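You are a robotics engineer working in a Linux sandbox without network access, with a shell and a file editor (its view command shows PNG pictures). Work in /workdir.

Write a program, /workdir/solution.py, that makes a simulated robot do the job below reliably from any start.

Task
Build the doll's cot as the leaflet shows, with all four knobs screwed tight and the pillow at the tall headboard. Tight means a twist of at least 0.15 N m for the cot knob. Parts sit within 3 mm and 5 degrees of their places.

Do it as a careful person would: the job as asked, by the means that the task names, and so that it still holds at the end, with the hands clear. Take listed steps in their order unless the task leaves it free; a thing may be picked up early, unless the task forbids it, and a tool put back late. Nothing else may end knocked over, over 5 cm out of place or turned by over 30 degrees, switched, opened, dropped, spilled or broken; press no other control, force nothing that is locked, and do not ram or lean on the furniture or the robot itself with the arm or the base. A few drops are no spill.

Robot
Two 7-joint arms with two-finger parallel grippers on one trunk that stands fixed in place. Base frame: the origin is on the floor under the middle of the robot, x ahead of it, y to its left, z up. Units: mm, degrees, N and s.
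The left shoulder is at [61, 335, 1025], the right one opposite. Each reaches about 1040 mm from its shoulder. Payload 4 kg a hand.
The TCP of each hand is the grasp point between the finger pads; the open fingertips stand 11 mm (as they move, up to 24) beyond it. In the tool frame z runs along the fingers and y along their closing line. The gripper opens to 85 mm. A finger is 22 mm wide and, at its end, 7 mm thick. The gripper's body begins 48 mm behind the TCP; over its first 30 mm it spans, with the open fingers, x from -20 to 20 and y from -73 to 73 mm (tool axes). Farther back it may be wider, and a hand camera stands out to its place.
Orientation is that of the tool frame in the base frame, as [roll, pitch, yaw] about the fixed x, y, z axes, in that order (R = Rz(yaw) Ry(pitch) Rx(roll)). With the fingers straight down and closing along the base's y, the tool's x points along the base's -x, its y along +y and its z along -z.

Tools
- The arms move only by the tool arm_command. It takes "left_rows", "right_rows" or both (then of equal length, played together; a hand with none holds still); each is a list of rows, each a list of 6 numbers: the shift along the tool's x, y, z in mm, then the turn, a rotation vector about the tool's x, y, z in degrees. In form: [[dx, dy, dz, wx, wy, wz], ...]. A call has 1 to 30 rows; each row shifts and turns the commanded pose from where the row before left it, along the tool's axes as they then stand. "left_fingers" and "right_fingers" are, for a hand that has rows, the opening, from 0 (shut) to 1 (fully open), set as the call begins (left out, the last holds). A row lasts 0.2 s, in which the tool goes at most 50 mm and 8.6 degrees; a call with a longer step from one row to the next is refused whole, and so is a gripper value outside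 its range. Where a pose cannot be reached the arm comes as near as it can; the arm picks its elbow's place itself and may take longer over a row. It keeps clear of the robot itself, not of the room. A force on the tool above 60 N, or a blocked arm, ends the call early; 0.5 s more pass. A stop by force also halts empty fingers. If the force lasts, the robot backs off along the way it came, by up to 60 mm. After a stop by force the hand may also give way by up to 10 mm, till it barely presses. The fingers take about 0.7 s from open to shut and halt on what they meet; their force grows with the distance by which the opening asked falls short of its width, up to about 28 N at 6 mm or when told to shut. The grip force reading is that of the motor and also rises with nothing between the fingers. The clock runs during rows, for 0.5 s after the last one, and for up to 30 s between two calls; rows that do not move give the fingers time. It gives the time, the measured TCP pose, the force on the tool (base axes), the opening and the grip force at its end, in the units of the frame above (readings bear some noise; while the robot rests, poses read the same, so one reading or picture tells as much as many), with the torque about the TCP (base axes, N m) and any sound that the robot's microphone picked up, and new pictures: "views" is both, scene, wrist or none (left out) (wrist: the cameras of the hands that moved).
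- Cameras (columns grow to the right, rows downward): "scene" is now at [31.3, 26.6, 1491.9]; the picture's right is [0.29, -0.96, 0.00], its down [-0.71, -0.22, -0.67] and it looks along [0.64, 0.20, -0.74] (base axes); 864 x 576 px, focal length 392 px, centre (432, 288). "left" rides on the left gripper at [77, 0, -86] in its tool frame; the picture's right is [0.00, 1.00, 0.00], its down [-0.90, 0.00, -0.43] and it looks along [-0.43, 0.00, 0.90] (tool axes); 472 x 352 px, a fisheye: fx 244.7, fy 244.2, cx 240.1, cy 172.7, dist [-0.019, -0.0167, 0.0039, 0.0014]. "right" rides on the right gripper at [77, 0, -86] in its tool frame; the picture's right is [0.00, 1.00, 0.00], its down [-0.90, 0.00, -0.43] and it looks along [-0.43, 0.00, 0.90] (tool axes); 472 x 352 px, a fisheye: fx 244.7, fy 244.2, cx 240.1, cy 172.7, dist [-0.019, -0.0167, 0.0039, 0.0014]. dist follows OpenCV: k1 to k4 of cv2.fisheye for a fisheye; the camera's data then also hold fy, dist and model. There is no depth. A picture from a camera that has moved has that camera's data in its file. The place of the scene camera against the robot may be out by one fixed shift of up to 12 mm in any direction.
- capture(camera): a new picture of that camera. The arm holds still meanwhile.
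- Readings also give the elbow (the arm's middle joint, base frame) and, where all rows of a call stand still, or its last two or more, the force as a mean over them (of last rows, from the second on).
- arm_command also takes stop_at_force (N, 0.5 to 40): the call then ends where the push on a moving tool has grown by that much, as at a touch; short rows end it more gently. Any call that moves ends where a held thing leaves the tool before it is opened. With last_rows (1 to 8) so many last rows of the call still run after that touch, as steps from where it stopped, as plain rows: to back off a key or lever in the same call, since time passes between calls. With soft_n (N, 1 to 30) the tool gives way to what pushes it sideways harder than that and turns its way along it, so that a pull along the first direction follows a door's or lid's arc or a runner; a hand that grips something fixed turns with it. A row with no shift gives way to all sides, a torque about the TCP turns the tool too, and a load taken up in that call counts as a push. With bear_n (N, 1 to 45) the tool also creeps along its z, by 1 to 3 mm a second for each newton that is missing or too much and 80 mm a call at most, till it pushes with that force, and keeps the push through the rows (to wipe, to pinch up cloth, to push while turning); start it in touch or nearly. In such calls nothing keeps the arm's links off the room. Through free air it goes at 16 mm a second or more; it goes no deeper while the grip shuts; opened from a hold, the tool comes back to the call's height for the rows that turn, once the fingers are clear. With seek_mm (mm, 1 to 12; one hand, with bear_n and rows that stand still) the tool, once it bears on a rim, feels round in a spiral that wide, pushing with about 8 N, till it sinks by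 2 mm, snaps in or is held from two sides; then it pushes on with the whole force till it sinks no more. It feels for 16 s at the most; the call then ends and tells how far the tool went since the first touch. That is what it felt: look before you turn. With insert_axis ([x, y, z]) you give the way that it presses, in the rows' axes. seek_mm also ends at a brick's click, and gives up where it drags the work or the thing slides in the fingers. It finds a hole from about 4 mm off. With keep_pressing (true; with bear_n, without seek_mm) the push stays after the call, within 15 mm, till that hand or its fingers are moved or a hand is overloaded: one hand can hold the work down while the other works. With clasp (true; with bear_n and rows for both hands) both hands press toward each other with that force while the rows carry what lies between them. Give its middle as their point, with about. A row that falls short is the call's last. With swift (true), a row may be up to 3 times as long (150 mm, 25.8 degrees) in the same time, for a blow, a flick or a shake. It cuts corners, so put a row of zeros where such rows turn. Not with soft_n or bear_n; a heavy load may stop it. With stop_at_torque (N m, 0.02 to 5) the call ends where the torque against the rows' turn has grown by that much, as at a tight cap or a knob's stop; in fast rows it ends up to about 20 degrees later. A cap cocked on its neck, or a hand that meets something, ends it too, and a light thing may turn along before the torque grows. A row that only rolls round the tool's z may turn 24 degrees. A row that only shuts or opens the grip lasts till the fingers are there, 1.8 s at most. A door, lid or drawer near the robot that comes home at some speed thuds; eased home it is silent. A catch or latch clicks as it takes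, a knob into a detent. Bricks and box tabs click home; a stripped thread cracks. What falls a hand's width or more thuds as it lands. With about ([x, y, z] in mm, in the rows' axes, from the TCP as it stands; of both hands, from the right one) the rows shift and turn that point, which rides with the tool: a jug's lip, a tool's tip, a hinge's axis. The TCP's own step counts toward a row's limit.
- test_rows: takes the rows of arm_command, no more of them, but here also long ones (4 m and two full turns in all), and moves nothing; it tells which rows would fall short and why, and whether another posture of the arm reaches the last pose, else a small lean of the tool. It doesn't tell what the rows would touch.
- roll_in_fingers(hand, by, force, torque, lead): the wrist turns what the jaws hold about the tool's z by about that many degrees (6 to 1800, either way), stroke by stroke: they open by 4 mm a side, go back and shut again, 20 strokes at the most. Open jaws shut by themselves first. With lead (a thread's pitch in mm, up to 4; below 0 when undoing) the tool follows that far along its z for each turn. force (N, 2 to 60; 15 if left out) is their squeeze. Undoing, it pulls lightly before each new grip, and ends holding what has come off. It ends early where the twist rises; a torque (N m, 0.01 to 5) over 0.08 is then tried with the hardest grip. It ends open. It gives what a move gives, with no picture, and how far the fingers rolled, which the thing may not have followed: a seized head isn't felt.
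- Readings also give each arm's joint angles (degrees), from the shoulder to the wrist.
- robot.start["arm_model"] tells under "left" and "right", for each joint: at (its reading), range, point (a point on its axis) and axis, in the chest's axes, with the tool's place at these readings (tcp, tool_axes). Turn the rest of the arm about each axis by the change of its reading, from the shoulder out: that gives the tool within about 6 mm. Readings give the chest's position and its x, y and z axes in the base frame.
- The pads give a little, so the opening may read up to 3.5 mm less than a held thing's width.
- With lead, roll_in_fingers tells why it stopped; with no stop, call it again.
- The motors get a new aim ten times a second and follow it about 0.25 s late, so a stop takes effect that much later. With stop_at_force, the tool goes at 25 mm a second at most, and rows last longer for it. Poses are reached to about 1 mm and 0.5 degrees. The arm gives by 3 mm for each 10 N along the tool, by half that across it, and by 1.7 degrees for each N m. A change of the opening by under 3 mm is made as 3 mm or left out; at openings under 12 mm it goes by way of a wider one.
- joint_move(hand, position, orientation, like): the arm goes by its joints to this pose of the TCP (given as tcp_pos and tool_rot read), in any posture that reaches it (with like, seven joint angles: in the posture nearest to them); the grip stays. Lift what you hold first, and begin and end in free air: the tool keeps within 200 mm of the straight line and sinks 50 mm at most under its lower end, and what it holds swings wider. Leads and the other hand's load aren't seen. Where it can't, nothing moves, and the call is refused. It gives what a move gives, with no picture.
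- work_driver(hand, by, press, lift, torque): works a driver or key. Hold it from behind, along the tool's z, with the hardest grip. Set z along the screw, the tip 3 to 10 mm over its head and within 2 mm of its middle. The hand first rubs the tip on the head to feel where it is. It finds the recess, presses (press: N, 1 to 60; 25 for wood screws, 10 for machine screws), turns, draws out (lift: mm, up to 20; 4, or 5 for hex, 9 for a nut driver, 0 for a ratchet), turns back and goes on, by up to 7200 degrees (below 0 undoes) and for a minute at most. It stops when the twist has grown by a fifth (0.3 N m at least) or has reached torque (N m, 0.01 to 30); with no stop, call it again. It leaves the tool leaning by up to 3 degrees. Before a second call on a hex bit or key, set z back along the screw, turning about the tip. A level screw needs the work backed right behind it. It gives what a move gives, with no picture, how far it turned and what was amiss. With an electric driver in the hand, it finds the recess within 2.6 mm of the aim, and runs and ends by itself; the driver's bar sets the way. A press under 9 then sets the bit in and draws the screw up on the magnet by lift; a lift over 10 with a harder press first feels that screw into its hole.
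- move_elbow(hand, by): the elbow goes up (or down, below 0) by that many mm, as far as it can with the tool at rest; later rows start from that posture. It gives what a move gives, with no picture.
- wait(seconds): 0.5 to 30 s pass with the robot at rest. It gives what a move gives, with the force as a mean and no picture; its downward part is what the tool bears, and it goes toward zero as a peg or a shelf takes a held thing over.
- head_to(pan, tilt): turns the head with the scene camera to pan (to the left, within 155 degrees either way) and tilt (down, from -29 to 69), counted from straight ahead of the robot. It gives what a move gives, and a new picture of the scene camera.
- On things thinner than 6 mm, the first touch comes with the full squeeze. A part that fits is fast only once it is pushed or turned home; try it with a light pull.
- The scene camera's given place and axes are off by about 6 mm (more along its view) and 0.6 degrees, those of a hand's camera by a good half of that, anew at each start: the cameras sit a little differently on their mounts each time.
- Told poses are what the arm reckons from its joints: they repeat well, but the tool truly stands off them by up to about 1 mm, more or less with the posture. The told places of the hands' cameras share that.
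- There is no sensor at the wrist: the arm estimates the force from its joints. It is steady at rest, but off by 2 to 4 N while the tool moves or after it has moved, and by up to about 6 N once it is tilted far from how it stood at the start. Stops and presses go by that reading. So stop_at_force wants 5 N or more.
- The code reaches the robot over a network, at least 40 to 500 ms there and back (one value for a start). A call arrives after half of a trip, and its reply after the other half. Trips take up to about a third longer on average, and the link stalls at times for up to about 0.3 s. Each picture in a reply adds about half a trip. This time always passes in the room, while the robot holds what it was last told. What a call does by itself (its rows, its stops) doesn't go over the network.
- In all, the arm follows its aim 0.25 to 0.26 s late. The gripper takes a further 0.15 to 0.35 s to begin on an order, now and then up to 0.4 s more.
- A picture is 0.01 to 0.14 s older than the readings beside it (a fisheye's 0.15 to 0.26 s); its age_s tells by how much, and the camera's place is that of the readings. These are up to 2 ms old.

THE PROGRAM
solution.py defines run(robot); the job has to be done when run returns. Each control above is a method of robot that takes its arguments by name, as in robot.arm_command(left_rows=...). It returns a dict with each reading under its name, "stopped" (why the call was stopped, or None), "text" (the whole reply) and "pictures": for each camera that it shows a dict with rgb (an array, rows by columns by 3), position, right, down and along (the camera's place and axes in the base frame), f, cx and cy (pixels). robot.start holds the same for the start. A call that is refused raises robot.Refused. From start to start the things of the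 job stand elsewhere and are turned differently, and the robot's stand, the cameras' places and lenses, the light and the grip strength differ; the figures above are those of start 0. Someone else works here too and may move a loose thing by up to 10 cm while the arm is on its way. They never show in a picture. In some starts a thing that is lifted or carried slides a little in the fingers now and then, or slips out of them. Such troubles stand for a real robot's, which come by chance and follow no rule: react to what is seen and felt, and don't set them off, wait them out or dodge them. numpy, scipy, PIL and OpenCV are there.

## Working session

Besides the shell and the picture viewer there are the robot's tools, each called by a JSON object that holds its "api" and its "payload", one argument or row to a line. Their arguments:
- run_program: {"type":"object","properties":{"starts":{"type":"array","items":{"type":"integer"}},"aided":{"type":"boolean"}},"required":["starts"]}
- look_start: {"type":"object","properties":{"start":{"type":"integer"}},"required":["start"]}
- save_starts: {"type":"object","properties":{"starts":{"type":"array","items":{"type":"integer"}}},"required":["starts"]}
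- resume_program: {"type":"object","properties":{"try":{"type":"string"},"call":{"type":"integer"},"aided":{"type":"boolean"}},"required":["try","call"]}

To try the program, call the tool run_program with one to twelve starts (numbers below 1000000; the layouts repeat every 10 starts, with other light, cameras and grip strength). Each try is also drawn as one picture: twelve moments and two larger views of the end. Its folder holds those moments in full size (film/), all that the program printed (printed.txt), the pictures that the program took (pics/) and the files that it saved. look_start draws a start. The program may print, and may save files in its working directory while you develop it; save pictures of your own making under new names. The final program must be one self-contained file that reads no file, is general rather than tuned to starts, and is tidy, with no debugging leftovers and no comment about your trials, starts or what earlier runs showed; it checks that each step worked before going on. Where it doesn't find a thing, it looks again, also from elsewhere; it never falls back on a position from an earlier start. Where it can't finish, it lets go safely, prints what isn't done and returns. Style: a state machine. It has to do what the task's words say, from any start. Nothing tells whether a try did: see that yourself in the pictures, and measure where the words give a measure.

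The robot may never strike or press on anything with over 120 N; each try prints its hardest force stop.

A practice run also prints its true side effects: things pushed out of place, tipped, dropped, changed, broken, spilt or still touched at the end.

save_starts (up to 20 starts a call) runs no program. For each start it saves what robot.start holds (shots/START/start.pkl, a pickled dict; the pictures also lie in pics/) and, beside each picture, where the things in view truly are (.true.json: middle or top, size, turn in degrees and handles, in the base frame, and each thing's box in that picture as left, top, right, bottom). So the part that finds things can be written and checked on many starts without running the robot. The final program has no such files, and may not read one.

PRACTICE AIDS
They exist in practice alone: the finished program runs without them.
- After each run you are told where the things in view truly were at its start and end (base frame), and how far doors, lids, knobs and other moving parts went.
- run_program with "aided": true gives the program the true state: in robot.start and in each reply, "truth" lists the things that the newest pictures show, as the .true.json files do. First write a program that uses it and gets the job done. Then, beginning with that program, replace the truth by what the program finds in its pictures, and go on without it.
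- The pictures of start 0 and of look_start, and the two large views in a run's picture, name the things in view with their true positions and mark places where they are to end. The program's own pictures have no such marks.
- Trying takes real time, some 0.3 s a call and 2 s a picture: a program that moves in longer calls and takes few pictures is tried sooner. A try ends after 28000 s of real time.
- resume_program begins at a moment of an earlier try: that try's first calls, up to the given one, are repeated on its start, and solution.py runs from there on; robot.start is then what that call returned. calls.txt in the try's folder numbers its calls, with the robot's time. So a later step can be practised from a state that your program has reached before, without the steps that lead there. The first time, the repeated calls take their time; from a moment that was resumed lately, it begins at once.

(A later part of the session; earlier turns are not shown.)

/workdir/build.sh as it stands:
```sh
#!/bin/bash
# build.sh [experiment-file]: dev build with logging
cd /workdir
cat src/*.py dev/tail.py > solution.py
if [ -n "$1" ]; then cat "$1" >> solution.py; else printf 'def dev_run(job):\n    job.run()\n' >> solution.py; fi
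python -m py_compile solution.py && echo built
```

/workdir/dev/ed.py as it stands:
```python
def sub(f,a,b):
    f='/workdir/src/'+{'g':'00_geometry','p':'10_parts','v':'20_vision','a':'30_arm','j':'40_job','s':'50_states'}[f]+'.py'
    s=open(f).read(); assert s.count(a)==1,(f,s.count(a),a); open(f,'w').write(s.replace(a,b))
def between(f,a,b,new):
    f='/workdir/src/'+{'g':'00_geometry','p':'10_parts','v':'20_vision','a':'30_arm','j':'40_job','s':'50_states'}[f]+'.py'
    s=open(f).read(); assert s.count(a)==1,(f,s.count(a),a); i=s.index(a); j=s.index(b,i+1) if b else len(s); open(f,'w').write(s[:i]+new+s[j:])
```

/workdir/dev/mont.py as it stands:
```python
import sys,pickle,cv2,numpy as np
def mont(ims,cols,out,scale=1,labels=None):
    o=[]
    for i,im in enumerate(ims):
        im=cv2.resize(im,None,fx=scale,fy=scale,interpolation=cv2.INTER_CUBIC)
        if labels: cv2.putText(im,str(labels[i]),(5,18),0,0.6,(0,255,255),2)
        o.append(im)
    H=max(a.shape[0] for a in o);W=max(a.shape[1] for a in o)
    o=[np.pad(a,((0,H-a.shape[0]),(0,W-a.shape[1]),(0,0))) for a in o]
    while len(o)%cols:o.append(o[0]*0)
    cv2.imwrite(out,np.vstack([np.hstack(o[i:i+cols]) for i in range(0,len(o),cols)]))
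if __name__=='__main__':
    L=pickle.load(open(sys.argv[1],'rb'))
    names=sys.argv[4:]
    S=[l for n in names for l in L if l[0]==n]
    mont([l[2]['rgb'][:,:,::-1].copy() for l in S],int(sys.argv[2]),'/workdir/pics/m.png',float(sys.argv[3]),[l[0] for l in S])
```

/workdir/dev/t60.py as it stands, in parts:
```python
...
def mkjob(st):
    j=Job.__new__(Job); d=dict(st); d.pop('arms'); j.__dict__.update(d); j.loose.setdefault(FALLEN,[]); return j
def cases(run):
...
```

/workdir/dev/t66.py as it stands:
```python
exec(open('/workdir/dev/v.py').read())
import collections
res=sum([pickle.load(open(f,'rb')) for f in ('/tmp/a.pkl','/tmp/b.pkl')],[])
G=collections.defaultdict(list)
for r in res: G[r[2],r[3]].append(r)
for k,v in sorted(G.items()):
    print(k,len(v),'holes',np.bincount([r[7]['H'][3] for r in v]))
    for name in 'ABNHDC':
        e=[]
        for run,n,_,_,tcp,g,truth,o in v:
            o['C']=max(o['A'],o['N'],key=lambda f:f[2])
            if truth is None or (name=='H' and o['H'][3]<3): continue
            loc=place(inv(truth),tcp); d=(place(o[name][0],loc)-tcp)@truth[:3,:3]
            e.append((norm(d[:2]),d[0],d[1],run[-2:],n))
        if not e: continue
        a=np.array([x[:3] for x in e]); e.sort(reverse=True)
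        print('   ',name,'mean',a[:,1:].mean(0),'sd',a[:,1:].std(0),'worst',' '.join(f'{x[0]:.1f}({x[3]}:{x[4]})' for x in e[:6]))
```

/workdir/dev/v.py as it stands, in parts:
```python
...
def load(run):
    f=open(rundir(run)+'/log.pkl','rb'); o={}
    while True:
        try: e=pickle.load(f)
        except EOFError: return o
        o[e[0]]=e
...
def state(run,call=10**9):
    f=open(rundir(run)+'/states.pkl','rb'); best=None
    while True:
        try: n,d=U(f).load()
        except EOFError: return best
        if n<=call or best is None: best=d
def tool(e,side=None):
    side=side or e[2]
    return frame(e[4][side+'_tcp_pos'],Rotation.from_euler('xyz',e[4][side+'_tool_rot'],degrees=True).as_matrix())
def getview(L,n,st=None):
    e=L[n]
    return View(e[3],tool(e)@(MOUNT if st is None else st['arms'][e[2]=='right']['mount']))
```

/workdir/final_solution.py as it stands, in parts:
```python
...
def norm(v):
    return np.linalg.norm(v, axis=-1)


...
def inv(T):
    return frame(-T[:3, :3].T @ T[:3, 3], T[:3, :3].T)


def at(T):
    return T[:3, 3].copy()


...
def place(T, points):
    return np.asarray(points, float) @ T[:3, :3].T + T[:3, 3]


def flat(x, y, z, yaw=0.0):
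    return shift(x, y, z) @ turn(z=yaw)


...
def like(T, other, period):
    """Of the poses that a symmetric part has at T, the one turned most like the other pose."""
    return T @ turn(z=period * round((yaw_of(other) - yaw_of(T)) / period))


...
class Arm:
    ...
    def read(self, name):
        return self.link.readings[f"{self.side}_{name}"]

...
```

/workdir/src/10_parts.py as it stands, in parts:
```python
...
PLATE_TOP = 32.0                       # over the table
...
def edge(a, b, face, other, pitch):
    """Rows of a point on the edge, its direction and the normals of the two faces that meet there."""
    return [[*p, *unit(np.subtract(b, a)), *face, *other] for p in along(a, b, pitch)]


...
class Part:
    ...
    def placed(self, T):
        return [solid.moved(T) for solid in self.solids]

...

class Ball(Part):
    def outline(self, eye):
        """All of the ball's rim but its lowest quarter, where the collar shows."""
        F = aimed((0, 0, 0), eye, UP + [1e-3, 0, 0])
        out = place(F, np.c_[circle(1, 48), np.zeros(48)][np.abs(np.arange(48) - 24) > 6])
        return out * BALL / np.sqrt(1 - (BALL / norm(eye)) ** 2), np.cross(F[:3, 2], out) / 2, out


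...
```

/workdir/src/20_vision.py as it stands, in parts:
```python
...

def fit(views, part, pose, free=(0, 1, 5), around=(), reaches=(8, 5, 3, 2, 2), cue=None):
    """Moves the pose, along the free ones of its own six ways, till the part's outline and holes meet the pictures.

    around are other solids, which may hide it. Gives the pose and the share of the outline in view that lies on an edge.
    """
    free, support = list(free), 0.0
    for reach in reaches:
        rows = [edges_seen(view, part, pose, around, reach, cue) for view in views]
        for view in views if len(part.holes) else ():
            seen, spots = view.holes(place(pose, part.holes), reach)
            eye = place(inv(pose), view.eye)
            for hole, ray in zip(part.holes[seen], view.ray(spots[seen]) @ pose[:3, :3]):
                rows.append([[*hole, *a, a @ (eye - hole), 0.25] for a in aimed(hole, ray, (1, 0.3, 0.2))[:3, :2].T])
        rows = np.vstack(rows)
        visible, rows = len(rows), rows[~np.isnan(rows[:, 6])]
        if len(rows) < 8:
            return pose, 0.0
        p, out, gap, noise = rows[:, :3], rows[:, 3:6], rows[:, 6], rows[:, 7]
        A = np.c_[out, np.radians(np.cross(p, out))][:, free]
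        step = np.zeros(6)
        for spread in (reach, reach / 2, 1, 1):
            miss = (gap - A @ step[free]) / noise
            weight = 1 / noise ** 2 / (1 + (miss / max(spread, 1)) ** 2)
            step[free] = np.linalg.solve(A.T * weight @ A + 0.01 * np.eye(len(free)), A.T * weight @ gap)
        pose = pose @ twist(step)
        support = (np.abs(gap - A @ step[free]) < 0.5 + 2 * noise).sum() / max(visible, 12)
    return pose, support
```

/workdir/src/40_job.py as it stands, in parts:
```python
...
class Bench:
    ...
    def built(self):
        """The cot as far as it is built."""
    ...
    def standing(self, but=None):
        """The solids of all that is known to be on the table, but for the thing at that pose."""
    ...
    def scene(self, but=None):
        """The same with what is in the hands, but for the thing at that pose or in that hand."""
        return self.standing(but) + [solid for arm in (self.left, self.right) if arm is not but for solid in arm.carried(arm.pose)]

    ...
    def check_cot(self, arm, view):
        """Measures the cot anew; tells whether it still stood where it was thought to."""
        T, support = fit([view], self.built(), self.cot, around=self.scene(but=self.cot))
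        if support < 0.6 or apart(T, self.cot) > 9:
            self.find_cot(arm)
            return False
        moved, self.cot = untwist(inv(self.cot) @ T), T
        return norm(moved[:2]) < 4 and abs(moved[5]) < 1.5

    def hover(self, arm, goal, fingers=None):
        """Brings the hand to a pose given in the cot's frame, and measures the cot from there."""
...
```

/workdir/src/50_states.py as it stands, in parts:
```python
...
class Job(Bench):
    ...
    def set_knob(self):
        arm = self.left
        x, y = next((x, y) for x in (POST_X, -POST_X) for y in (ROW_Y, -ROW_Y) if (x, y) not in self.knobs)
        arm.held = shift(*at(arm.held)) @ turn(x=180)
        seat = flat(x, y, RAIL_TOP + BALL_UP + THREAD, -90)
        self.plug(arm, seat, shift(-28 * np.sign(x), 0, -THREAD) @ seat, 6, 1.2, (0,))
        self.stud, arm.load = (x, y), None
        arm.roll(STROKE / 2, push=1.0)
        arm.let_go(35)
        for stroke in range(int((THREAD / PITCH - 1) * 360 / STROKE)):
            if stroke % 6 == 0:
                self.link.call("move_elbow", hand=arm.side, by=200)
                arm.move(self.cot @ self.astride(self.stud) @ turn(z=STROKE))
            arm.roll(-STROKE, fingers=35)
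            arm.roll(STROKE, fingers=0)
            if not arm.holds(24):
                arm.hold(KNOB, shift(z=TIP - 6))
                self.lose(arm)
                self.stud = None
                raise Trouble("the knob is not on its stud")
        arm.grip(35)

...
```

```bash
cd /workdir && cat dev/t65.py; cat dev/t60.py; cat dev/v.py; cat dev/tail.py
```

```text
exec(open('/workdir/dev/t60.py').read().split("if __name__")[0])
def fitv(view, part, pose, around, reaches=(8, 5, 3, 2, 2), hn=0.25, edges=True):
    free=[0,1,5]; score=0
    for reach in reaches:
        rows = [edges_seen(view, part, pose, around, reach)] if edges else [np.zeros((0,8))]
        seen, spots = view.holes(place(pose, part.holes), reach)
        eye = place(inv(pose), view.eye)
        for hole, ray in zip(part.holes[seen], view.ray(spots[seen]) @ pose[:3, :3]):
            rows.append([[*hole, *a, a @ (eye - hole), hn] for a in aimed(hole, ray, (1, 0.3, 0.2))[:3, :2].T])
        rows = np.vstack(rows)
        visible, rows = len(rows), rows[~np.isnan(rows[:, 6])]
        if len(rows) < (8 if edges else 6): return pose, 0.0, 0, 0
        p, out, gap, noise = rows[:, :3], rows[:, 3:6], rows[:, 6], rows[:, 7]
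        A = np.c_[out, np.radians(np.cross(p, out))][:, free]
        step = np.zeros(6)
        for spread in (reach, reach / 2, 1, 1):
            miss = (gap - A @ step[free]) / noise
            weight = 1 / noise ** 2 / (1 + (miss / max(spread, 1)) ** 2)
            step[free] = np.linalg.solve(A.T * weight @ A + 0.01 * np.eye(len(free)), A.T * weight @ gap)
        pose = pose @ twist(step)
        on=(np.abs(gap - A @ step[free]) < 0.5 + 2 * noise)
        support = on.sum() / max(visible, 12); score=(on/noise**2).sum()
    return pose, support, score, int(seen.sum())
res=[]
for run in sys.argv[2:]:
    L,cs=cases(run); prev=None
    for n,src,name,s,T in cs:
        if name!='cot': continue
        st=state(run,n-1); job=mkjob(st); view=getview(L,n,st); part=job.built(); around=job.standing(job.cot)
        G=prev if src.startswith('view<plug') else job.cot; prev=T
        key=src.split('<step')[0].split('<')[-1]
        if key not in('set_knob','set_rail','set_spindle','screw','set_board'): continue
        for side,a in zip(('left','right'),st['arms']):
            if a['load']: around+=a['load'].placed(tool(L[n],side)@a['held'])
        tr=[t for t in L[n][5] if t['name']=='cot base']
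        truth=like(flat(*tr[0]['centre'][:2],T[2,3],tr[0]['yaw']),T,180) if tr else None
        out=dict(A=fitv(view,part,G,around),B=fitv(view,part,G,around,hn=0.12),N=fitv(view,part,G,around,reaches=(3,2,2)),H=fitv(view,part,G,around,reaches=(6,3,2),edges=False))
        out['D']=fitv(view,part,out['H'][0],around,reaches=(3,2,2),hn=0.12)
        res.append((run,n,key,src.split('<')[1],at(tool(L[n])),G,truth,out))
pickle.dump(res,open(sys.argv[1],'wb'))
exec(open('/workdir/dev/v.py').read())
import re,collections
def fit2(views, part, pose, free=(0, 1, 5), around=(), reaches=(8, 5, 3, 2, 2), cue=None):
    T,s=fit(views,part,pose,free,around,reaches,cue)
    alike = [solid for solid in around if solid.colour in (part.colour, "blue" if part.colour == "white" else None)]
    view=views[0]; R, eye = T[:3, :3], place(inv(T), view.eye)
    p, way, out = part.outline(eye)
    shown = np.isinf(first_hit(alike, view.eye, place(T, p + 3 * out)))
    for side in (-2, 2): shown &= first_hit(around, view.eye, place(T, p + side * out)) > 0.98
    if not shown.any(): return T,s,np.zeros(2),np.zeros(2)
    p, way, out = p[shown], way[shown], out[shown]
    gap, clear = view.steps(cue or part.colour, place(T, p), way @ R.T, out @ R.T, 2)
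    on=np.abs(np.nan_to_num(gap,nan=99))<0.5+2*(0.3 + 0.4 * norm(p - eye) / view.focal[0])
    k=np.abs(out[:,:2]).argmax(1)
    return T,s,np.bincount(k[clear|on],minlength=2),np.bincount(k[on],minlength=2)
def mkjob(st):
    j=Job.__new__(Job); d=dict(st); d.pop('arms'); j.__dict__.update(d); j.loose.setdefault(FALLEN,[]); return j
def cases(run):
    L=load(run); out=[]; n=0; src=''
    for line in open(rundir(run)+'/trace.txt'):
        w=line.split()
        if w and w[0].isdigit(): n=int(w[0]); src=w[4]
        elif w and w[0]=='fit' and n in L and src.startswith(('view<take','view<hover','view<plug','view<fetch_spindle')):
            name=line.split('fit ')[1].split(' s=')[0]; s=float(line.split(' s=')[1].split()[0])
            if src.startswith(('view<hover','view<plug')) and name not in ('cot','pillow'): continue
            p=[float(x) for x in line.split('at [')[1].split(']')[0].split()]; yaw=float(line.split('yaw ')[1].split()[0])
            if s<0.55: continue
            out.append((n,src,name,s,flat(*p,yaw)))
    return L,out
if __name__=='__main__':
  res=[]
  for run in sys.argv[2:]:
    L,cs=cases(run)
    for n,src,name,s,T in cs:
        st=state(run,n-1); job=mkjob(st); view=getview(L,n,st)
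        if name=='knob': continue
        part=job.built() if name=='cot' else {p.name:p for p in (RAIL,PILLOW,RACK,FOOTBOARD,HEADBOARD,FALLEN)}[name]
        but=job.cot if name=='cot' else job.rack if name=='rack' else min(job.loose[part],key=lambda P:apart(P,T)) if job.loose[part] else None
        around=job.standing(but)
        for side,a in zip(('left','right'),st['arms']):
            if a['load'] and name=='cot': around+=a['load'].placed(tool(L[n],side)@a['held'])
        key=(name,src.split('<step')[0].split('<')[-1],len(job.boards)>0)
        row=[]
        for d in [(0,0),(30,0),(-30,0),(90,0),(-48,0),(0,25),(0,-25)]:
            if d!=(0,0) and name in('cot','rack') and len(job.spindles) not in (0,5): continue
            G=T@shift(*d); T2,s2,vis,met=fit2([view],part,G,around=around)
            row.append((d,s2,apart(T2,G),vis,met))
        res.append((run,n,key,row))
    print(run,len(res),flush=True)
  pickle.dump(res,open(sys.argv[1],'wb'))
import pickle,glob,sys,json
import numpy as np
np.set_printoptions(precision=2,suppress=True,linewidth=170)
for f in sorted(glob.glob('/workdir/src/*.py')): exec(compile(open(f).read(),f,'exec'))
sys.path.insert(0,'/workdir/dev')
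from mont import mont
def overlay(view,items,S=2):
    im=cv2.resize(np.ascontiguousarray(view.rgb[:,:,::-1]),None,fx=S,fy=S,interpolation=cv2.INTER_CUBIC)
    for part,T in items:
        p,w,o=part.outline(place(inv(T),view.eye))
        for pts,c in ((p,(0,0,255)),(part.holes,(0,255,255))):
            if len(pts):
                for u in view.project(place(T,pts)):
                    x,y=np.int32(np.round((u+.5)*S-.5))
                    if 0<=x<im.shape[1] and 0<=y<im.shape[0]: cv2.circle(im,(int(x),int(y)),1,c,-1)
    return im
def classes(view):
    m=view.masks; im=np.full(view.rgb.shape,90,np.uint8)
    for k,c in dict(table=(0,140,0),white=(255,255,255),blue=(255,150,100),pink=(180,80,255),yellow=(0,255,255),brown=(20,70,140)).items(): im[m[k]]=c
    im[~m['clear']]//=4
    return im
def rundir(run):
    return (glob.glob(f'/workdir/runs/{run}') or glob.glob(f'/workdir/runs/{run}*'))[0]
def load(run):
    f=open(rundir(run)+'/log.pkl','rb'); o={}
    while True:
        try: e=pickle.load(f)
        except EOFError: return o
        o[e[0]]=e
class U(pickle.Unpickler):
    def persistent_load(self,k): return globals()[k]
def state(run,call=10**9):
    f=open(rundir(run)+'/states.pkl','rb'); best=None
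    while True:
        try: n,d=U(f).load()
        except EOFError: return best
        if n<=call or best is None: best=d
def tool(e,side=None):
    side=side or e[2]
    return frame(e[4][side+'_tcp_pos'],Rotation.from_euler('xyz',e[4][side+'_tool_rot'],degrees=True).as_matrix())
def getview(L,n,st=None):
    e=L[n]
    return View(e[3],tool(e)@(MOUNT if st is None else st['arms'][e[2]=='right']['mount']))


# ================================================================ dev harness
import pickle, sys, traceback, time
np.set_printoptions(precision=2, suppress=True, linewidth=200)
LOG, DEV = [], dict(n=0, truth=[])
_call = Link.call
def where_from():
    f, names = sys._getframe(2), []
    while f and len(names) < 7:
        if f.f_code.co_name not in ('rows', 'run', '<listcomp>', '<module>', 'dev_run'): names.append(f.f_code.co_name)
        if f.f_code.co_name == 'run': break
        f = f.f_back
    return '<'.join(names)
def dev_call(self, name, **a):
    DEV['n'] += 1
    r = _call(self, name, **a)
    src = where_from()
    if r.get('truth') is not None and r.get('pictures'): DEV['truth'] = r['truth']
    q = self.readings
    with open('trace.txt', 'a') as f:
        side = a.get('hand') or a.get('camera') or ('left' if 'left_rows' in a else 'right')
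        s = side if side != 'scene' else 'left'
        opts = {k: v for k, v in a.items() if not k.endswith('_rows') and k not in ('hand', 'position', 'orientation', 'like', 'camera')}
        extra = {k: v for k, v in r.items() if not k.startswith(('stopped', 'left j', 'right j', 'left_', 'right_', 'chest', 'head', 'text', 'truth', 'pictures')) and k != 't'}
        print(DEV['n'], q['t'], side[0], name[:5], src, opts or '', 'p', q[s + '_tcp_pos'], 'r', q[s + '_tool_rot'], 'F', q[s + '_force'], 'M', q[s + '_torque'], 'op', q[s + '_opening'], q[s + '_grasp_force'],
              'j', [round(j) for j in q[s + '_joint angles']], r.get('stopped') or '', extra or '', file=f)
        if r.get('pictures') and r.get('truth'):
            print('     truth', ' '.join(f"{t['name'][4:8]}({t['centre'][0]:.0f},{t['centre'][1]:.0f},{t['centre'][2]:.0f})@{t.get('yaw')}/{t.get('tilt')}" for t in r['truth'] if t['name'].startswith('cot')), file=f)
    for cam, pic in (r.get('pictures') or {}).items():
        with open('log.pkl', 'ab') as f:
            pickle.dump((DEV['n'], src, cam, dict(pic), {k: v for k, v in q.items() if k not in ('pictures', 'arm_model')}, r.get('truth')), f)
    return r
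Link.call = dev_call
def note(self, *a):
    if (DEV.get('loud') and not ({'slid','in hand'} & {x for x in a if isinstance(x,str)})) or a[0] in ('TROUBLE', 'LOST'): print(f"[{DEV['n']} {self.link.readings['t']}]", *[str(x)[:150] for x in a])
    with open('trace.txt', 'a') as f: print('  ##', *a, file=f)
    if a[0] == 'LOST': self.link.call('capture', camera='scene')
Job.note = note
class P(pickle.Pickler):
    def persistent_id(self, o): return [k for k, v in globals().items() if v is o][0] if isinstance(o, Part) else None
class U(pickle.Unpickler):
    def persistent_load(self, k): return globals()[k]
_step = Job.step
def dev_step(self):
    if DEV.get('until') and DEV['until'](): snapshot(self); self.state = 'end'; return
    if self.state != 'choose': snapshot(self); self.note('==', self.state)
    return _step(self)
Job.step = dev_step
_fit = fit
def fit(views, part, pose, *a, **k):
    T, s = _fit(views, part, pose, *a, **k)
    with open('trace.txt', 'a') as f: print(f'     fit {part.name} s={s:.2f} at {at(T)} yaw {yaw_of(T):.2f} d {untwist(inv(pose) @ T)}', file=f)
    return T, s
def snapshot(job):
    d = {k: v for k, v in job.__dict__.items() if k not in ('link', 'left', 'right')}
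    d['arms'] = [{k: v for k, v in a.__dict__.items() if k != 'link'} for a in (job.left, job.right)]
    with open('states.pkl', 'ab') as f: P(f).dump((DEV['n'], d))
def restore(job, run, call):
    f = open(f'/workdir/runs/{run}/states.pkl', 'rb'); best = None
    while True:
        try: n, d = U(f).load()
        except EOFError: break
        if n <= call or best is None: best = (n, d)
    print('restored state of call', best[0])
    d = best[1]; l, r = d.pop('arms'); job.left.__dict__.update(l); job.right.__dict__.update(r); job.__dict__.update(d)
    DEV['n'] = call
def run(robot):
    job = Job(robot)
    try:
        dev_run(job)
    except Exception:
        traceback.print_exc(file=sys.stdout)
    with suppress(Exception): snapshot(job)
    print('END', job.undone())
def resume(job, *runs):
    t, best = job.link.readings['t'], []
    for run in runs:
        for line in open(f'/workdir/runs/{run}/trace.txt'):
            w = line.split()
            if w and w[0].isdigit() and abs(float(w[1]) - t) < 30:
                p = eval(line[line.index(' p [') + 3:line.index(' r [')])
                best.append((norm(np.subtract(p, job.link.readings[('left' if w[2] != 'r' else 'right') + '_tcp_pos'])) + abs(float(w[1]) - t) / 2, run, int(w[0])))
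    miss, run, n = min(best)
    restore(job, run, n); job.troubles.clear(); print(run, n, job.state, round(miss, 2))
def until(job, test):
    DEV['until'] = test
    job.run()
```

```bash
cd /workdir && python dev/t66.py 2>&1 | cut -c1-200; nproc; ls runs | tail -30
```

```text
('screw', 'hover') 95 holes [ 0  0  0  0 24  1 23 34 13]
    A mean [0.14 0.36] sd [0.68 1.09] worst 4.0(80:642) 3.3(66:686) 2.7(81:889) 2.6(65:703) 2.4(48:801) 2.2(t1:884)
    B mean [0.12 0.23] sd [0.68 1.05] worst 3.4(80:642) 3.1(66:686) 2.8(81:889) 2.4(48:801) 2.2(80:519) 2.2(t1:884)
    N mean [0.15 0.34] sd [0.67 1.08] worst 4.0(80:642) 3.3(66:686) 2.6(65:703) 2.5(81:889) 2.4(48:801) 2.2(t1:884)
    H mean [ 0.21 -0.52] sd [0.85 1.06] worst 3.0(86:673) 3.0(66:686) 3.0(48:801) 2.9(83:646) 2.7(49:828) 2.4(83:522)
    D mean [0.13 0.18] sd [0.66 1.02] worst 3.2(80:642) 3.1(66:686) 2.4(48:801) 2.2(80:519) 2.1(81:889) 2.0(49:828)
    C mean [0.15 0.34] sd [0.68 1.08] worst 4.0(80:642) 3.3(66:686) 2.6(65:703) 2.5(81:889) 2.4(48:801) 2.2(t1:884)
('set_board', 'hover') 72 holes [ 1  0  0  0  0  0  2 29 34  5  1]
    A mean [0.41 1.09] sd [ 1.27 10.13] worst 86.7(t3:104) 2.5(57:190) 2.2(87:175) 2.0(84:88) 1.9(49:115) 1.9(66:209)
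    B mean [0.41 1.13] sd [ 1.27 10.12] worst 86.7(t3:104) 2.4(57:190) 2.2(87:175) 2.0(84:88) 1.9(49:115) 1.9(66:209)
    N mean [0.41 1.09] sd [ 1.27 10.13] worst 86.7(t3:104) 2.5(57:190) 2.2(87:175) 2.0(84:88) 1.9(49:115) 1.9(66:209)
    H mean [0.27 0.11] sd [0.62 0.79] worst 2.3(49:115) 2.2(65:163) 2.1(80:84) 2.0(57:190) 1.9(84:88) 1.8(82:147)
    D mean [0.41 1.13] sd [ 1.27 10.12] worst 86.7(t3:104) 2.4(57:190) 2.2(87:175) 2.0(84:88) 1.9(49:115) 1.8(66:209)
    C mean [0.41 1.09] sd [ 1.27 10.13] worst 86.7(t3:104) 2.5(57:190) 2.2(87:175) 2.0(84:88) 1.9(49:115) 1.9(66:209)
('set_board', 'plug') 24 holes [ 0  0  0  0  0  0  0  0 22  2]
    A mean [0.32 0.1 ] sd [0.58 0.76] worst 2.3(49:118) 1.7(84:92) 1.5(66:148) 1.5(87:120) 1.4(48:123) 1.2(80:88)
    B mean [0.32 0.18] sd [0.57 0.77] worst 2.3(49:118) 1.7(84:92) 1.5(48:123) 1.4(80:88) 1.4(66:148) 1.4(87:120)
    N mean [0.32 0.1 ] sd [0.58 0.76] worst 2.3(49:118) 1.7(84:92) 1.5(66:148) 1.5(87:120) 1.4(48:123) 1.2(80:88)
    H mean [0.31 0.41] sd [0.6 0.8] worst 2.7(49:118) 1.9(80:88) 1.7(48:123) 1.7(84:92) 1.4(66:148) 1.3(79:96)
    D mean [0.32 0.18] sd [0.57 0.77] worst 2.3(49:118) 1.7(84:92) 1.5(48:123) 1.4(80:88) 1.4(66:148) 1.4(87:120)
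    C mean [0.32 0.1 ] sd [0.58 0.76] worst 2.3(49:118) 1.7(84:92) 1.5(66:148) 1.5(87:120) 1.4(48:123) 1.2(80:88)
('set_knob', 'hover') 104 holes [ 0  0  0  0 16 51 36  1]
    A mean [ 0.17 -0.17] sd [0.64 0.86] worst 3.1(49:592) 2.4(48:720) 2.1(85:547) 2.0(80:561) 2.0(66:605) 1.9(82:438)
    B mean [ 0.17 -0.23] sd [0.63 0.83] worst 2.4(48:720) 2.2(85:547) 2.1(66:605) 1.9(80:561) 1.9(49:892) 1.9(82:438)
    N mean [ 0.17 -0.17] sd [0.64 0.86] worst 3.1(49:592) 2.4(48:720) 2.1(85:547) 2.0(80:561) 2.0(66:605) 1.9(82:438)
    H mean [ 0.16 -0.38] sd [0.71 0.93] worst 2.7(49:747) 2.6(48:720) 2.4(66:605) 2.2(85:547) 2.1(87:450) 2.1(t3:465)
    D mean [ 0.17 -0.24] sd [0.63 0.83] worst 2.4(48:720) 2.2(85:547) 2.1(66:605) 1.9(80:561) 1.9(82:438) 1.9(49:747)
    C mean [ 0.17 -0.17] sd [0.64 0.86] worst 3.1(49:592) 2.4(48:720) 2.1(85:547) 2.0(80:561) 2.0(66:605) 1.9(82:438)
('set_knob', 'plug') 103 holes [ 0  0  0 39 61  2  1]
    A mean [ 0.12 -0.2 ] sd [0.73 1.09] worst 5.2(88:598) 4.2(89:874) 3.5(48:847) 2.5(48:723) 2.2(66:608) 2.1(85:550)
    B mean [ 0.17 -0.23] sd [0.71 1.01] worst 5.2(88:598) 3.4(48:847) 2.5(48:723) 2.4(66:608) 2.2(85:550) 2.1(49:750)
    N mean [ 0.16 -0.27] sd [0.67 0.96] worst 5.1(88:598) 2.5(48:723) 2.2(66:608) 2.1(85:550) 2.1(84:787) 2.0(49:750)
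    H mean [ 0.07 -0.43] sd [0.79 1.02] worst 3.0(48:723) 3.0(49:750) 2.9(49:895) 2.7(51:800) 2.6(66:608) 2.4(51:682)
    D mean [ 0.16 -0.31] sd [0.63 0.85] worst 2.5(48:723) 2.4(66:608) 2.2(85:550) 2.1(49:750) 2.0(48:478) 2.0(80:564)
    C mean [ 0.16 -0.27] sd [0.67 0.96] worst 5.1(88:598) 2.5(48:723) 2.2(66:608) 2.1(85:550) 2.1(84:787) 2.1(49:750)
('set_rail', 'hover') 48 holes [24  0  0  0 24]
    A mean [-0.21  0.1 ] sd [0.66 0.69] worst 2.2(66:425) 1.9(t3:433) 1.8(48:435) 1.7(51:408) 1.5(80:403) 1.5(86:416)
    B mean [-0.2   0.11] sd [0.66 0.7 ] worst 2.2(66:425) 2.0(t3:433) 1.8(48:435) 1.6(51:408) 1.6(80:403) 1.5(86:416)
    N mean [-0.21  0.1 ] sd [0.66 0.69] worst 2.2(66:425) 1.9(t3:433) 1.8(48:435) 1.7(51:408) 1.5(80:403) 1.5(86:416)
    H mean [0.18 0.46] sd [0.96 0.75] worst 2.2(t3:433) 2.2(52:401) 1.8(80:403) 1.7(51:408) 1.7(48:435) 1.6(66:455)
    D mean [-0.2   0.12] sd [0.66 0.7 ] worst 2.2(66:425) 2.0(t3:433) 1.8(48:435) 1.6(51:408) 1.6(80:403) 1.5(86:416)
    C mean [-0.21  0.1 ] sd [0.66 0.69] worst 2.2(66:425) 1.9(t3:433) 1.8(48:435) 1.7(51:408) 1.5(80:403) 1.5(86:416)
('set_rail', 'plug') 48 holes [24  0  0  0 24]
    A mean [-0.24  0.11] sd [0.66 0.62] worst 1.8(t3:436) 1.8(66:428) 1.6(48:439) 1.5(t1:386) 1.5(51:411) 1.4(52:404)
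    B mean [-0.22  0.13] sd [0.69 0.62] worst 1.9(t3:436) 1.8(66:428) 1.8(52:404) 1.6(48:439) 1.5(t1:386) 1.4(51:411)
    N mean [-0.24  0.11] sd [0.66 0.62] worst 1.8(t3:436) 1.8(66:428) 1.6(48:439) 1.5(t1:386) 1.5(51:411) 1.4(52:404)
    H mean [0.06 0.44] sd [0.9  0.64] worst 2.4(52:404) 2.1(t3:436) 1.7(80:406) 1.7(51:411) 1.3(66:458) 1.3(60:388)
    D mean [-0.22  0.13] sd [0.68 0.62] worst 1.9(t3:436) 1.8(66:428) 1.8(52:404) 1.6(48:439) 1.5(t1:386) 1.4(51:411)
    C mean [-0.24  0.11] sd [0.66 0.62] worst 1.8(t3:436) 1.8(66:428) 1.6(48:439) 1.5(t1:386) 1.5(51:411) 1.4(52:404)
('set_spindle', 'hover') 192 holes [48  0  0 48  9 23 46 18]
    A mean [ 0.03 -0.05] sd [0.6  0.68] worst 2.2(66:404) 2.2(66:312) 2.1(86:274) 2.0(66:286) 2.0(66:264) 1.9(66:245)
    B mean [ 0.06 -0.07] sd [0.6  0.69] worst 2.2(66:312) 2.2(66:404) 2.1(66:286) 2.1(86:274) 2.0(66:264) 1.9(66:245)
    N mean [ 0.03 -0.05] sd [0.6  0.68] worst 2.2(66:404) 2.2(66:312) 2.1(86:274) 2.0(66:286) 2.0(66:264) 1.9(66:245)
    H mean [ 0.11 -0.14] sd [0.64 0.69] worst 2.2(66:312) 2.2(66:286) 2.2(81:262) 2.0(86:274) 2.0(66:264) 2.0(66:245)
    D mean [ 0.06 -0.07] sd [0.6  0.69] worst 2.2(66:312) 2.2(66:404) 2.1(66:286) 2.1(86:274) 2.0(66:264) 1.9(66:245)
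    C mean [ 0.03 -0.05] sd [0.6  0.68] worst 2.2(66:404) 2.2(66:312) 2.1(86:274) 2.0(66:286) 2.0(66:264) 1.9(66:245)
('set_spindle', 'plug') 192 holes [48  0  0 49 12 12 48 23]
    A mean [ 0.04 -0.04] sd [0.6  0.69] worst 2.3(66:315) 2.1(66:289) 2.0(66:384) 2.0(66:407) 2.0(66:249) 1.9(66:267)
    B mean [ 0.06 -0.05] sd [0.6  0.69] worst 2.3(66:315) 2.1(66:289) 2.0(66:384) 1.9(66:407) 1.9(66:249) 1.9(66:267)
    N mean [ 0.04 -0.04] sd [0.6  0.69] worst 2.3(66:315) 2.1(66:289) 2.0(66:384) 2.0(66:407) 2.0(66:249) 1.9(66:267)
    H mean [ 0.09 -0.09] sd [0.62 0.71] worst 2.3(66:315) 2.1(66:289) 2.0(66:249) 2.0(66:267) 1.9(85:328) 1.9(48:321)
    D mean [ 0.06 -0.05] sd [0.6  0.69] worst 2.3(66:315) 2.1(66:289) 2.0(66:384) 1.9(66:407) 1.9(66:249) 1.9(66:267)
    C mean [ 0.04 -0.04] sd [0.6  0.69] worst 2.3(66:315) 2.1(66:289) 2.0(66:384) 2.0(66:407) 2.0(66:249) 1.9(66:267)
2
048_start52
048_start54
048_start57
048_start60
048_start65
048_start66
049_start40
050_start40
051_start70
051_start71
051_start72
051_start73
051_start74
051_start75
051_start76
051_start77
051_start78
051_start79
052_start79
052_start80
052_start81
052_start82
052_start83
052_start84
052_start85
052_start86
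052_start87
052_start88
052_start89
052_start90
```

```bash
cd /workdir && cp -r src old/src_ctx11a && cd dev && python - <<'E'
exec(open('ed.py').read())
sub('p','''class Ball(Part):
''','''class Holes(Part):
    """A part that is known by its holes alone."""

    def outline(self, eye):
        return np.zeros((3, 0, 3))


class Ball(Part):
''')
sub('v','''def fit(views, part, pose, free=(0, 1, 5), around=(), reaches=(8, 5, 3, 2, 2), cue=None):''',
'''def fit(views, part, pose, free=(0, 1, 5), around=(), reaches=(8, 5, 3, 2, 2), cue=None, doubt=0.25):''')
sub('v','''    around are other solids, which may hide it. Gives the pose and the share of the outline in view that lies on an edge.
''','''    around are other solids, which may hide it; doubt is how unsure a hole's place is.
    Gives the pose and the share of the outline in view that lies on an edge.
''')
sub('v','a @ (eye - hole), 0.25]','a @ (eye - hole), doubt]')
sub('v','if len(rows) < 8:','if len(rows) < (6 if isinstance(part, Holes) else 8):')
sub('j','''        """Measures the cot anew; tells whether it still stood where it was thought to."""
        T, support = fit([view], self.built(), self.cot, around=self.scene(but=self.cot))
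''','''        """Measures the cot anew; tells whether it still stood where it was thought to.

        Its holes come first where enough of them show, as its edges lie close together and one may pass for another.
        """
        cot = self.built()
        rough, by_holes = fit([view], Holes("cot", "white", [], PLATE_TOP, cot.holes), self.cot, reaches=(6, 3, 2))
        T, support = fit([view], cot, rough if by_holes else self.cot, around=self.scene(but=self.cot),
                         reaches=(3, 2, 2) if by_holes else (8, 5, 3, 2, 2), doubt=0.12)
''')
sub('s','@ seat, 6, 1.2, (0,))','@ seat, 6, 1.0, (0,))')
E
cat > t67.py <<'E'
exec(open('/workdir/dev/t60.py').read().split("if __name__")[0])
res=[]
for run in sys.argv[2:]:
    L,cs=cases(run); prev=None
    for n,src,name,s,T in cs:
        if name!='cot': continue
        st=state(run,n-1); job=mkjob(st); view=getview(L,n,st); cot=job.built(); around=job.standing(job.cot)
        G=prev if src.startswith('view<plug') else job.cot; prev=T
        key=src.split('<step')[0].split('<')[-1]
        for side,a in zip(('left','right'),st['arms']):
            if a['load']: around+=a['load'].placed(tool(L[n],side)@a['held'])
        tr=[t for t in L[n][5] if t['name']=='cot base']
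        truth=like(flat(*tr[0]['centre'][:2],T[2,3],tr[0]['yaw']),T,180) if tr else None
        A=fit([view],cot,G,around=around)
        rough, by_holes = fit([view], Holes("cot", "white", [], PLATE_TOP, cot.holes), G, reaches=(6, 3, 2))
        D=fit([view], cot, rough if by_holes else G, around=around, reaches=(3, 2, 2) if by_holes else (8, 5, 3, 2, 2), doubt=0.12)
        res.append((run,n,key,src.split('<')[1],at(tool(L[n])),G,truth,A,D,by_holes))
pickle.dump(res,open(sys.argv[1],'wb'))
E
cat > t68.py <<'E'
exec(open('/workdir/dev/v.py').read())
import collections
res=sum([pickle.load(open(f,'rb')) for f in ('/tmp/a2.pkl','/tmp/b2.pkl')],[])
G=collections.defaultdict(list)
for r in res: G[r[2],r[3]].append(r)
for k,v in sorted(G.items()):
    print(k,len(v),'by holes',sum(r[9]>0 for r in v))
    for name,i in (('A',7),('D',8)):
        e=[];sup=[]
        for r in v:
            run,n,_,_,tcp,g,truth=r[:7]
            sup.append(r[i][1])
            if truth is None: continue
            loc=place(inv(truth),tcp); d=(place(r[i][0],loc)-tcp)@truth[:3,:3]
            e.append((norm(d[:2]),d[0],d[1],run[-2:],n))
        e.sort(reverse=True); sup=np.sort(sup)
        print('   ',name,'support min',sup[:4],'worst',' '.join(f'{x[0]:.1f}({x[3]}:{x[4]})' for x in e[:5]))
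E
cd ..; export OMP_NUM_THREADS=1; (python dev/t67.py /tmp/a2.pkl $(ls runs | grep ^048) & python dev/t67.py /tmp/b2.pkl $(ls runs | grep ^052); wait) && python dev/t68.py
```

```text
('bring_near', 'hover') 25 by holes 25
    A support min [0.84 0.84 0.85 0.86] worst 2.4(49:137) 2.0(84:110) 1.9(87:137) 1.6(66:167) 1.2(48:142)
    D support min [0.84 0.84 0.85 0.85] worst 2.4(49:137) 2.0(84:110) 1.9(87:137) 1.5(66:167) 1.4(48:142)
('lay_pillow', 'hover') 24 by holes 22
    A support min [0.21 0.91 0.91 0.92] worst 8.3(81:964) 1.5(82:975) 1.2(60:921) 1.2(66:977) 1.2(48:984)
    D support min [0.21 0.91 0.91 0.91] worst 8.3(81:964) 1.5(82:975) 1.2(57:972) 1.2(60:921) 1.2(48:984)
('nudge', 'hover') 93 by holes 93
    A support min [0.87 0.88 0.88 0.88] worst 1.5(82:998) 1.3(82:1005) 1.2(82:1011) 1.2(66:989) 1.1(51:968)
    D support min [0.87 0.87 0.88 0.88] worst 1.4(82:998) 1.3(82:1005) 1.3(57:1006) 1.3(82:1011) 1.2(66:989)
('press_board', 'hover') 73 by holes 72
    A support min [0.92 0.93 0.95 0.96] worst 3.0(66:179) 1.9(82:167) 1.9(49:130) 1.8(65:183) 1.8(80:118)
    D support min [0.92 0.93 0.95 0.95] worst 3.1(66:179) 1.9(49:130) 1.9(82:167) 1.7(65:183) 1.6(80:118)
('screw', 'hover') 95 by holes 95
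    A support min [0.81 0.83 0.84 0.84] worst 4.0(80:642) 3.3(66:686) 2.7(81:889) 2.6(65:703) 2.4(48:801)
    D support min [0.79 0.8  0.83 0.83] worst 3.2(80:642) 3.1(66:686) 2.4(48:801) 2.2(80:519) 2.1(81:889)
('set_board', 'hover') 72 by holes 71
    A support min [0.   0.74 0.75 0.75] worst 86.7(t3:104) 2.5(57:190) 2.2(87:175) 2.0(84:88) 1.9(49:115)
    D support min [0.   0.72 0.75 0.75] worst 86.7(t3:104) 2.4(57:190) 2.2(87:175) 2.0(84:88) 1.9(49:115)
('set_board', 'plug') 24 by holes 24
    A support min [0.7  0.75 0.75 0.76] worst 2.3(49:118) 1.7(84:92) 1.5(66:148) 1.5(87:120) 1.4(48:123)
    D support min [0.7  0.75 0.75 0.76] worst 2.3(49:118) 1.7(84:92) 1.5(48:123) 1.4(80:88) 1.4(66:148)
('set_knob', 'hover') 104 by holes 104
    A support min [0.74 0.81 0.84 0.84] worst 3.1(49:592) 2.4(48:720) 2.1(85:547) 2.0(80:561) 2.0(66:605)
    D support min [0.78 0.81 0.82 0.83] worst 2.4(48:720) 2.2(85:547) 2.1(66:605) 1.9(80:561) 1.9(82:438)
('set_knob', 'plug') 103 by holes 103
    A support min [0.75 0.79 0.8  0.8 ] worst 5.2(88:598) 4.2(89:874) 3.5(48:847) 2.5(48:723) 2.2(66:608)
    D support min [0.8  0.83 0.83 0.84] worst 2.5(48:723) 2.4(66:608) 2.2(85:550) 2.1(49:750) 2.0(48:478)
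('set_rail', 'hover') 48 by holes 24
    A support min [0.9  0.92 0.94 0.95] worst 2.2(66:425) 1.9(t3:433) 1.8(48:435) 1.7(51:408) 1.5(80:403)
    D support min [0.9  0.92 0.94 0.95] worst 2.2(66:425) 2.0(t3:433) 1.8(48:435) 1.6(51:408) 1.6(80:403)
('set_rail', 'plug') 48 by holes 24
    A support min [0.85 0.9  0.91 0.92] worst 1.8(t3:436) 1.8(66:428) 1.6(48:439) 1.5(t1:386) 1.5(51:411)
    D support min [0.85 0.9  0.91 0.92] worst 1.9(t3:436) 1.8(66:428) 1.8(52:404) 1.6(48:439) 1.5(t1:386)
('set_spindle', 'hover') 192 by holes 144
    A support min [0.82 0.86 0.87 0.88] worst 2.2(66:404) 2.2(66:312) 2.1(86:274) 2.0(66:286) 2.0(66:264)
    D support min [0.81 0.87 0.87 0.88] worst 2.2(66:312) 2.2(66:404) 2.1(66:286) 2.1(86:274) 2.0(66:264)
('set_spindle', 'plug') 192 by holes 144
    A support min [0.77 0.84 0.85 0.86] worst 2.3(66:315) 2.1(66:289) 2.0(66:384) 2.0(66:407) 2.0(66:249)
    D support min [0.76 0.84 0.85 0.86] worst 2.3(66:315) 2.1(66:289) 2.0(66:384) 1.9(66:407) 1.9(66:249)
```

```bash
cd /workdir && ./build.sh
```

```text
built
```

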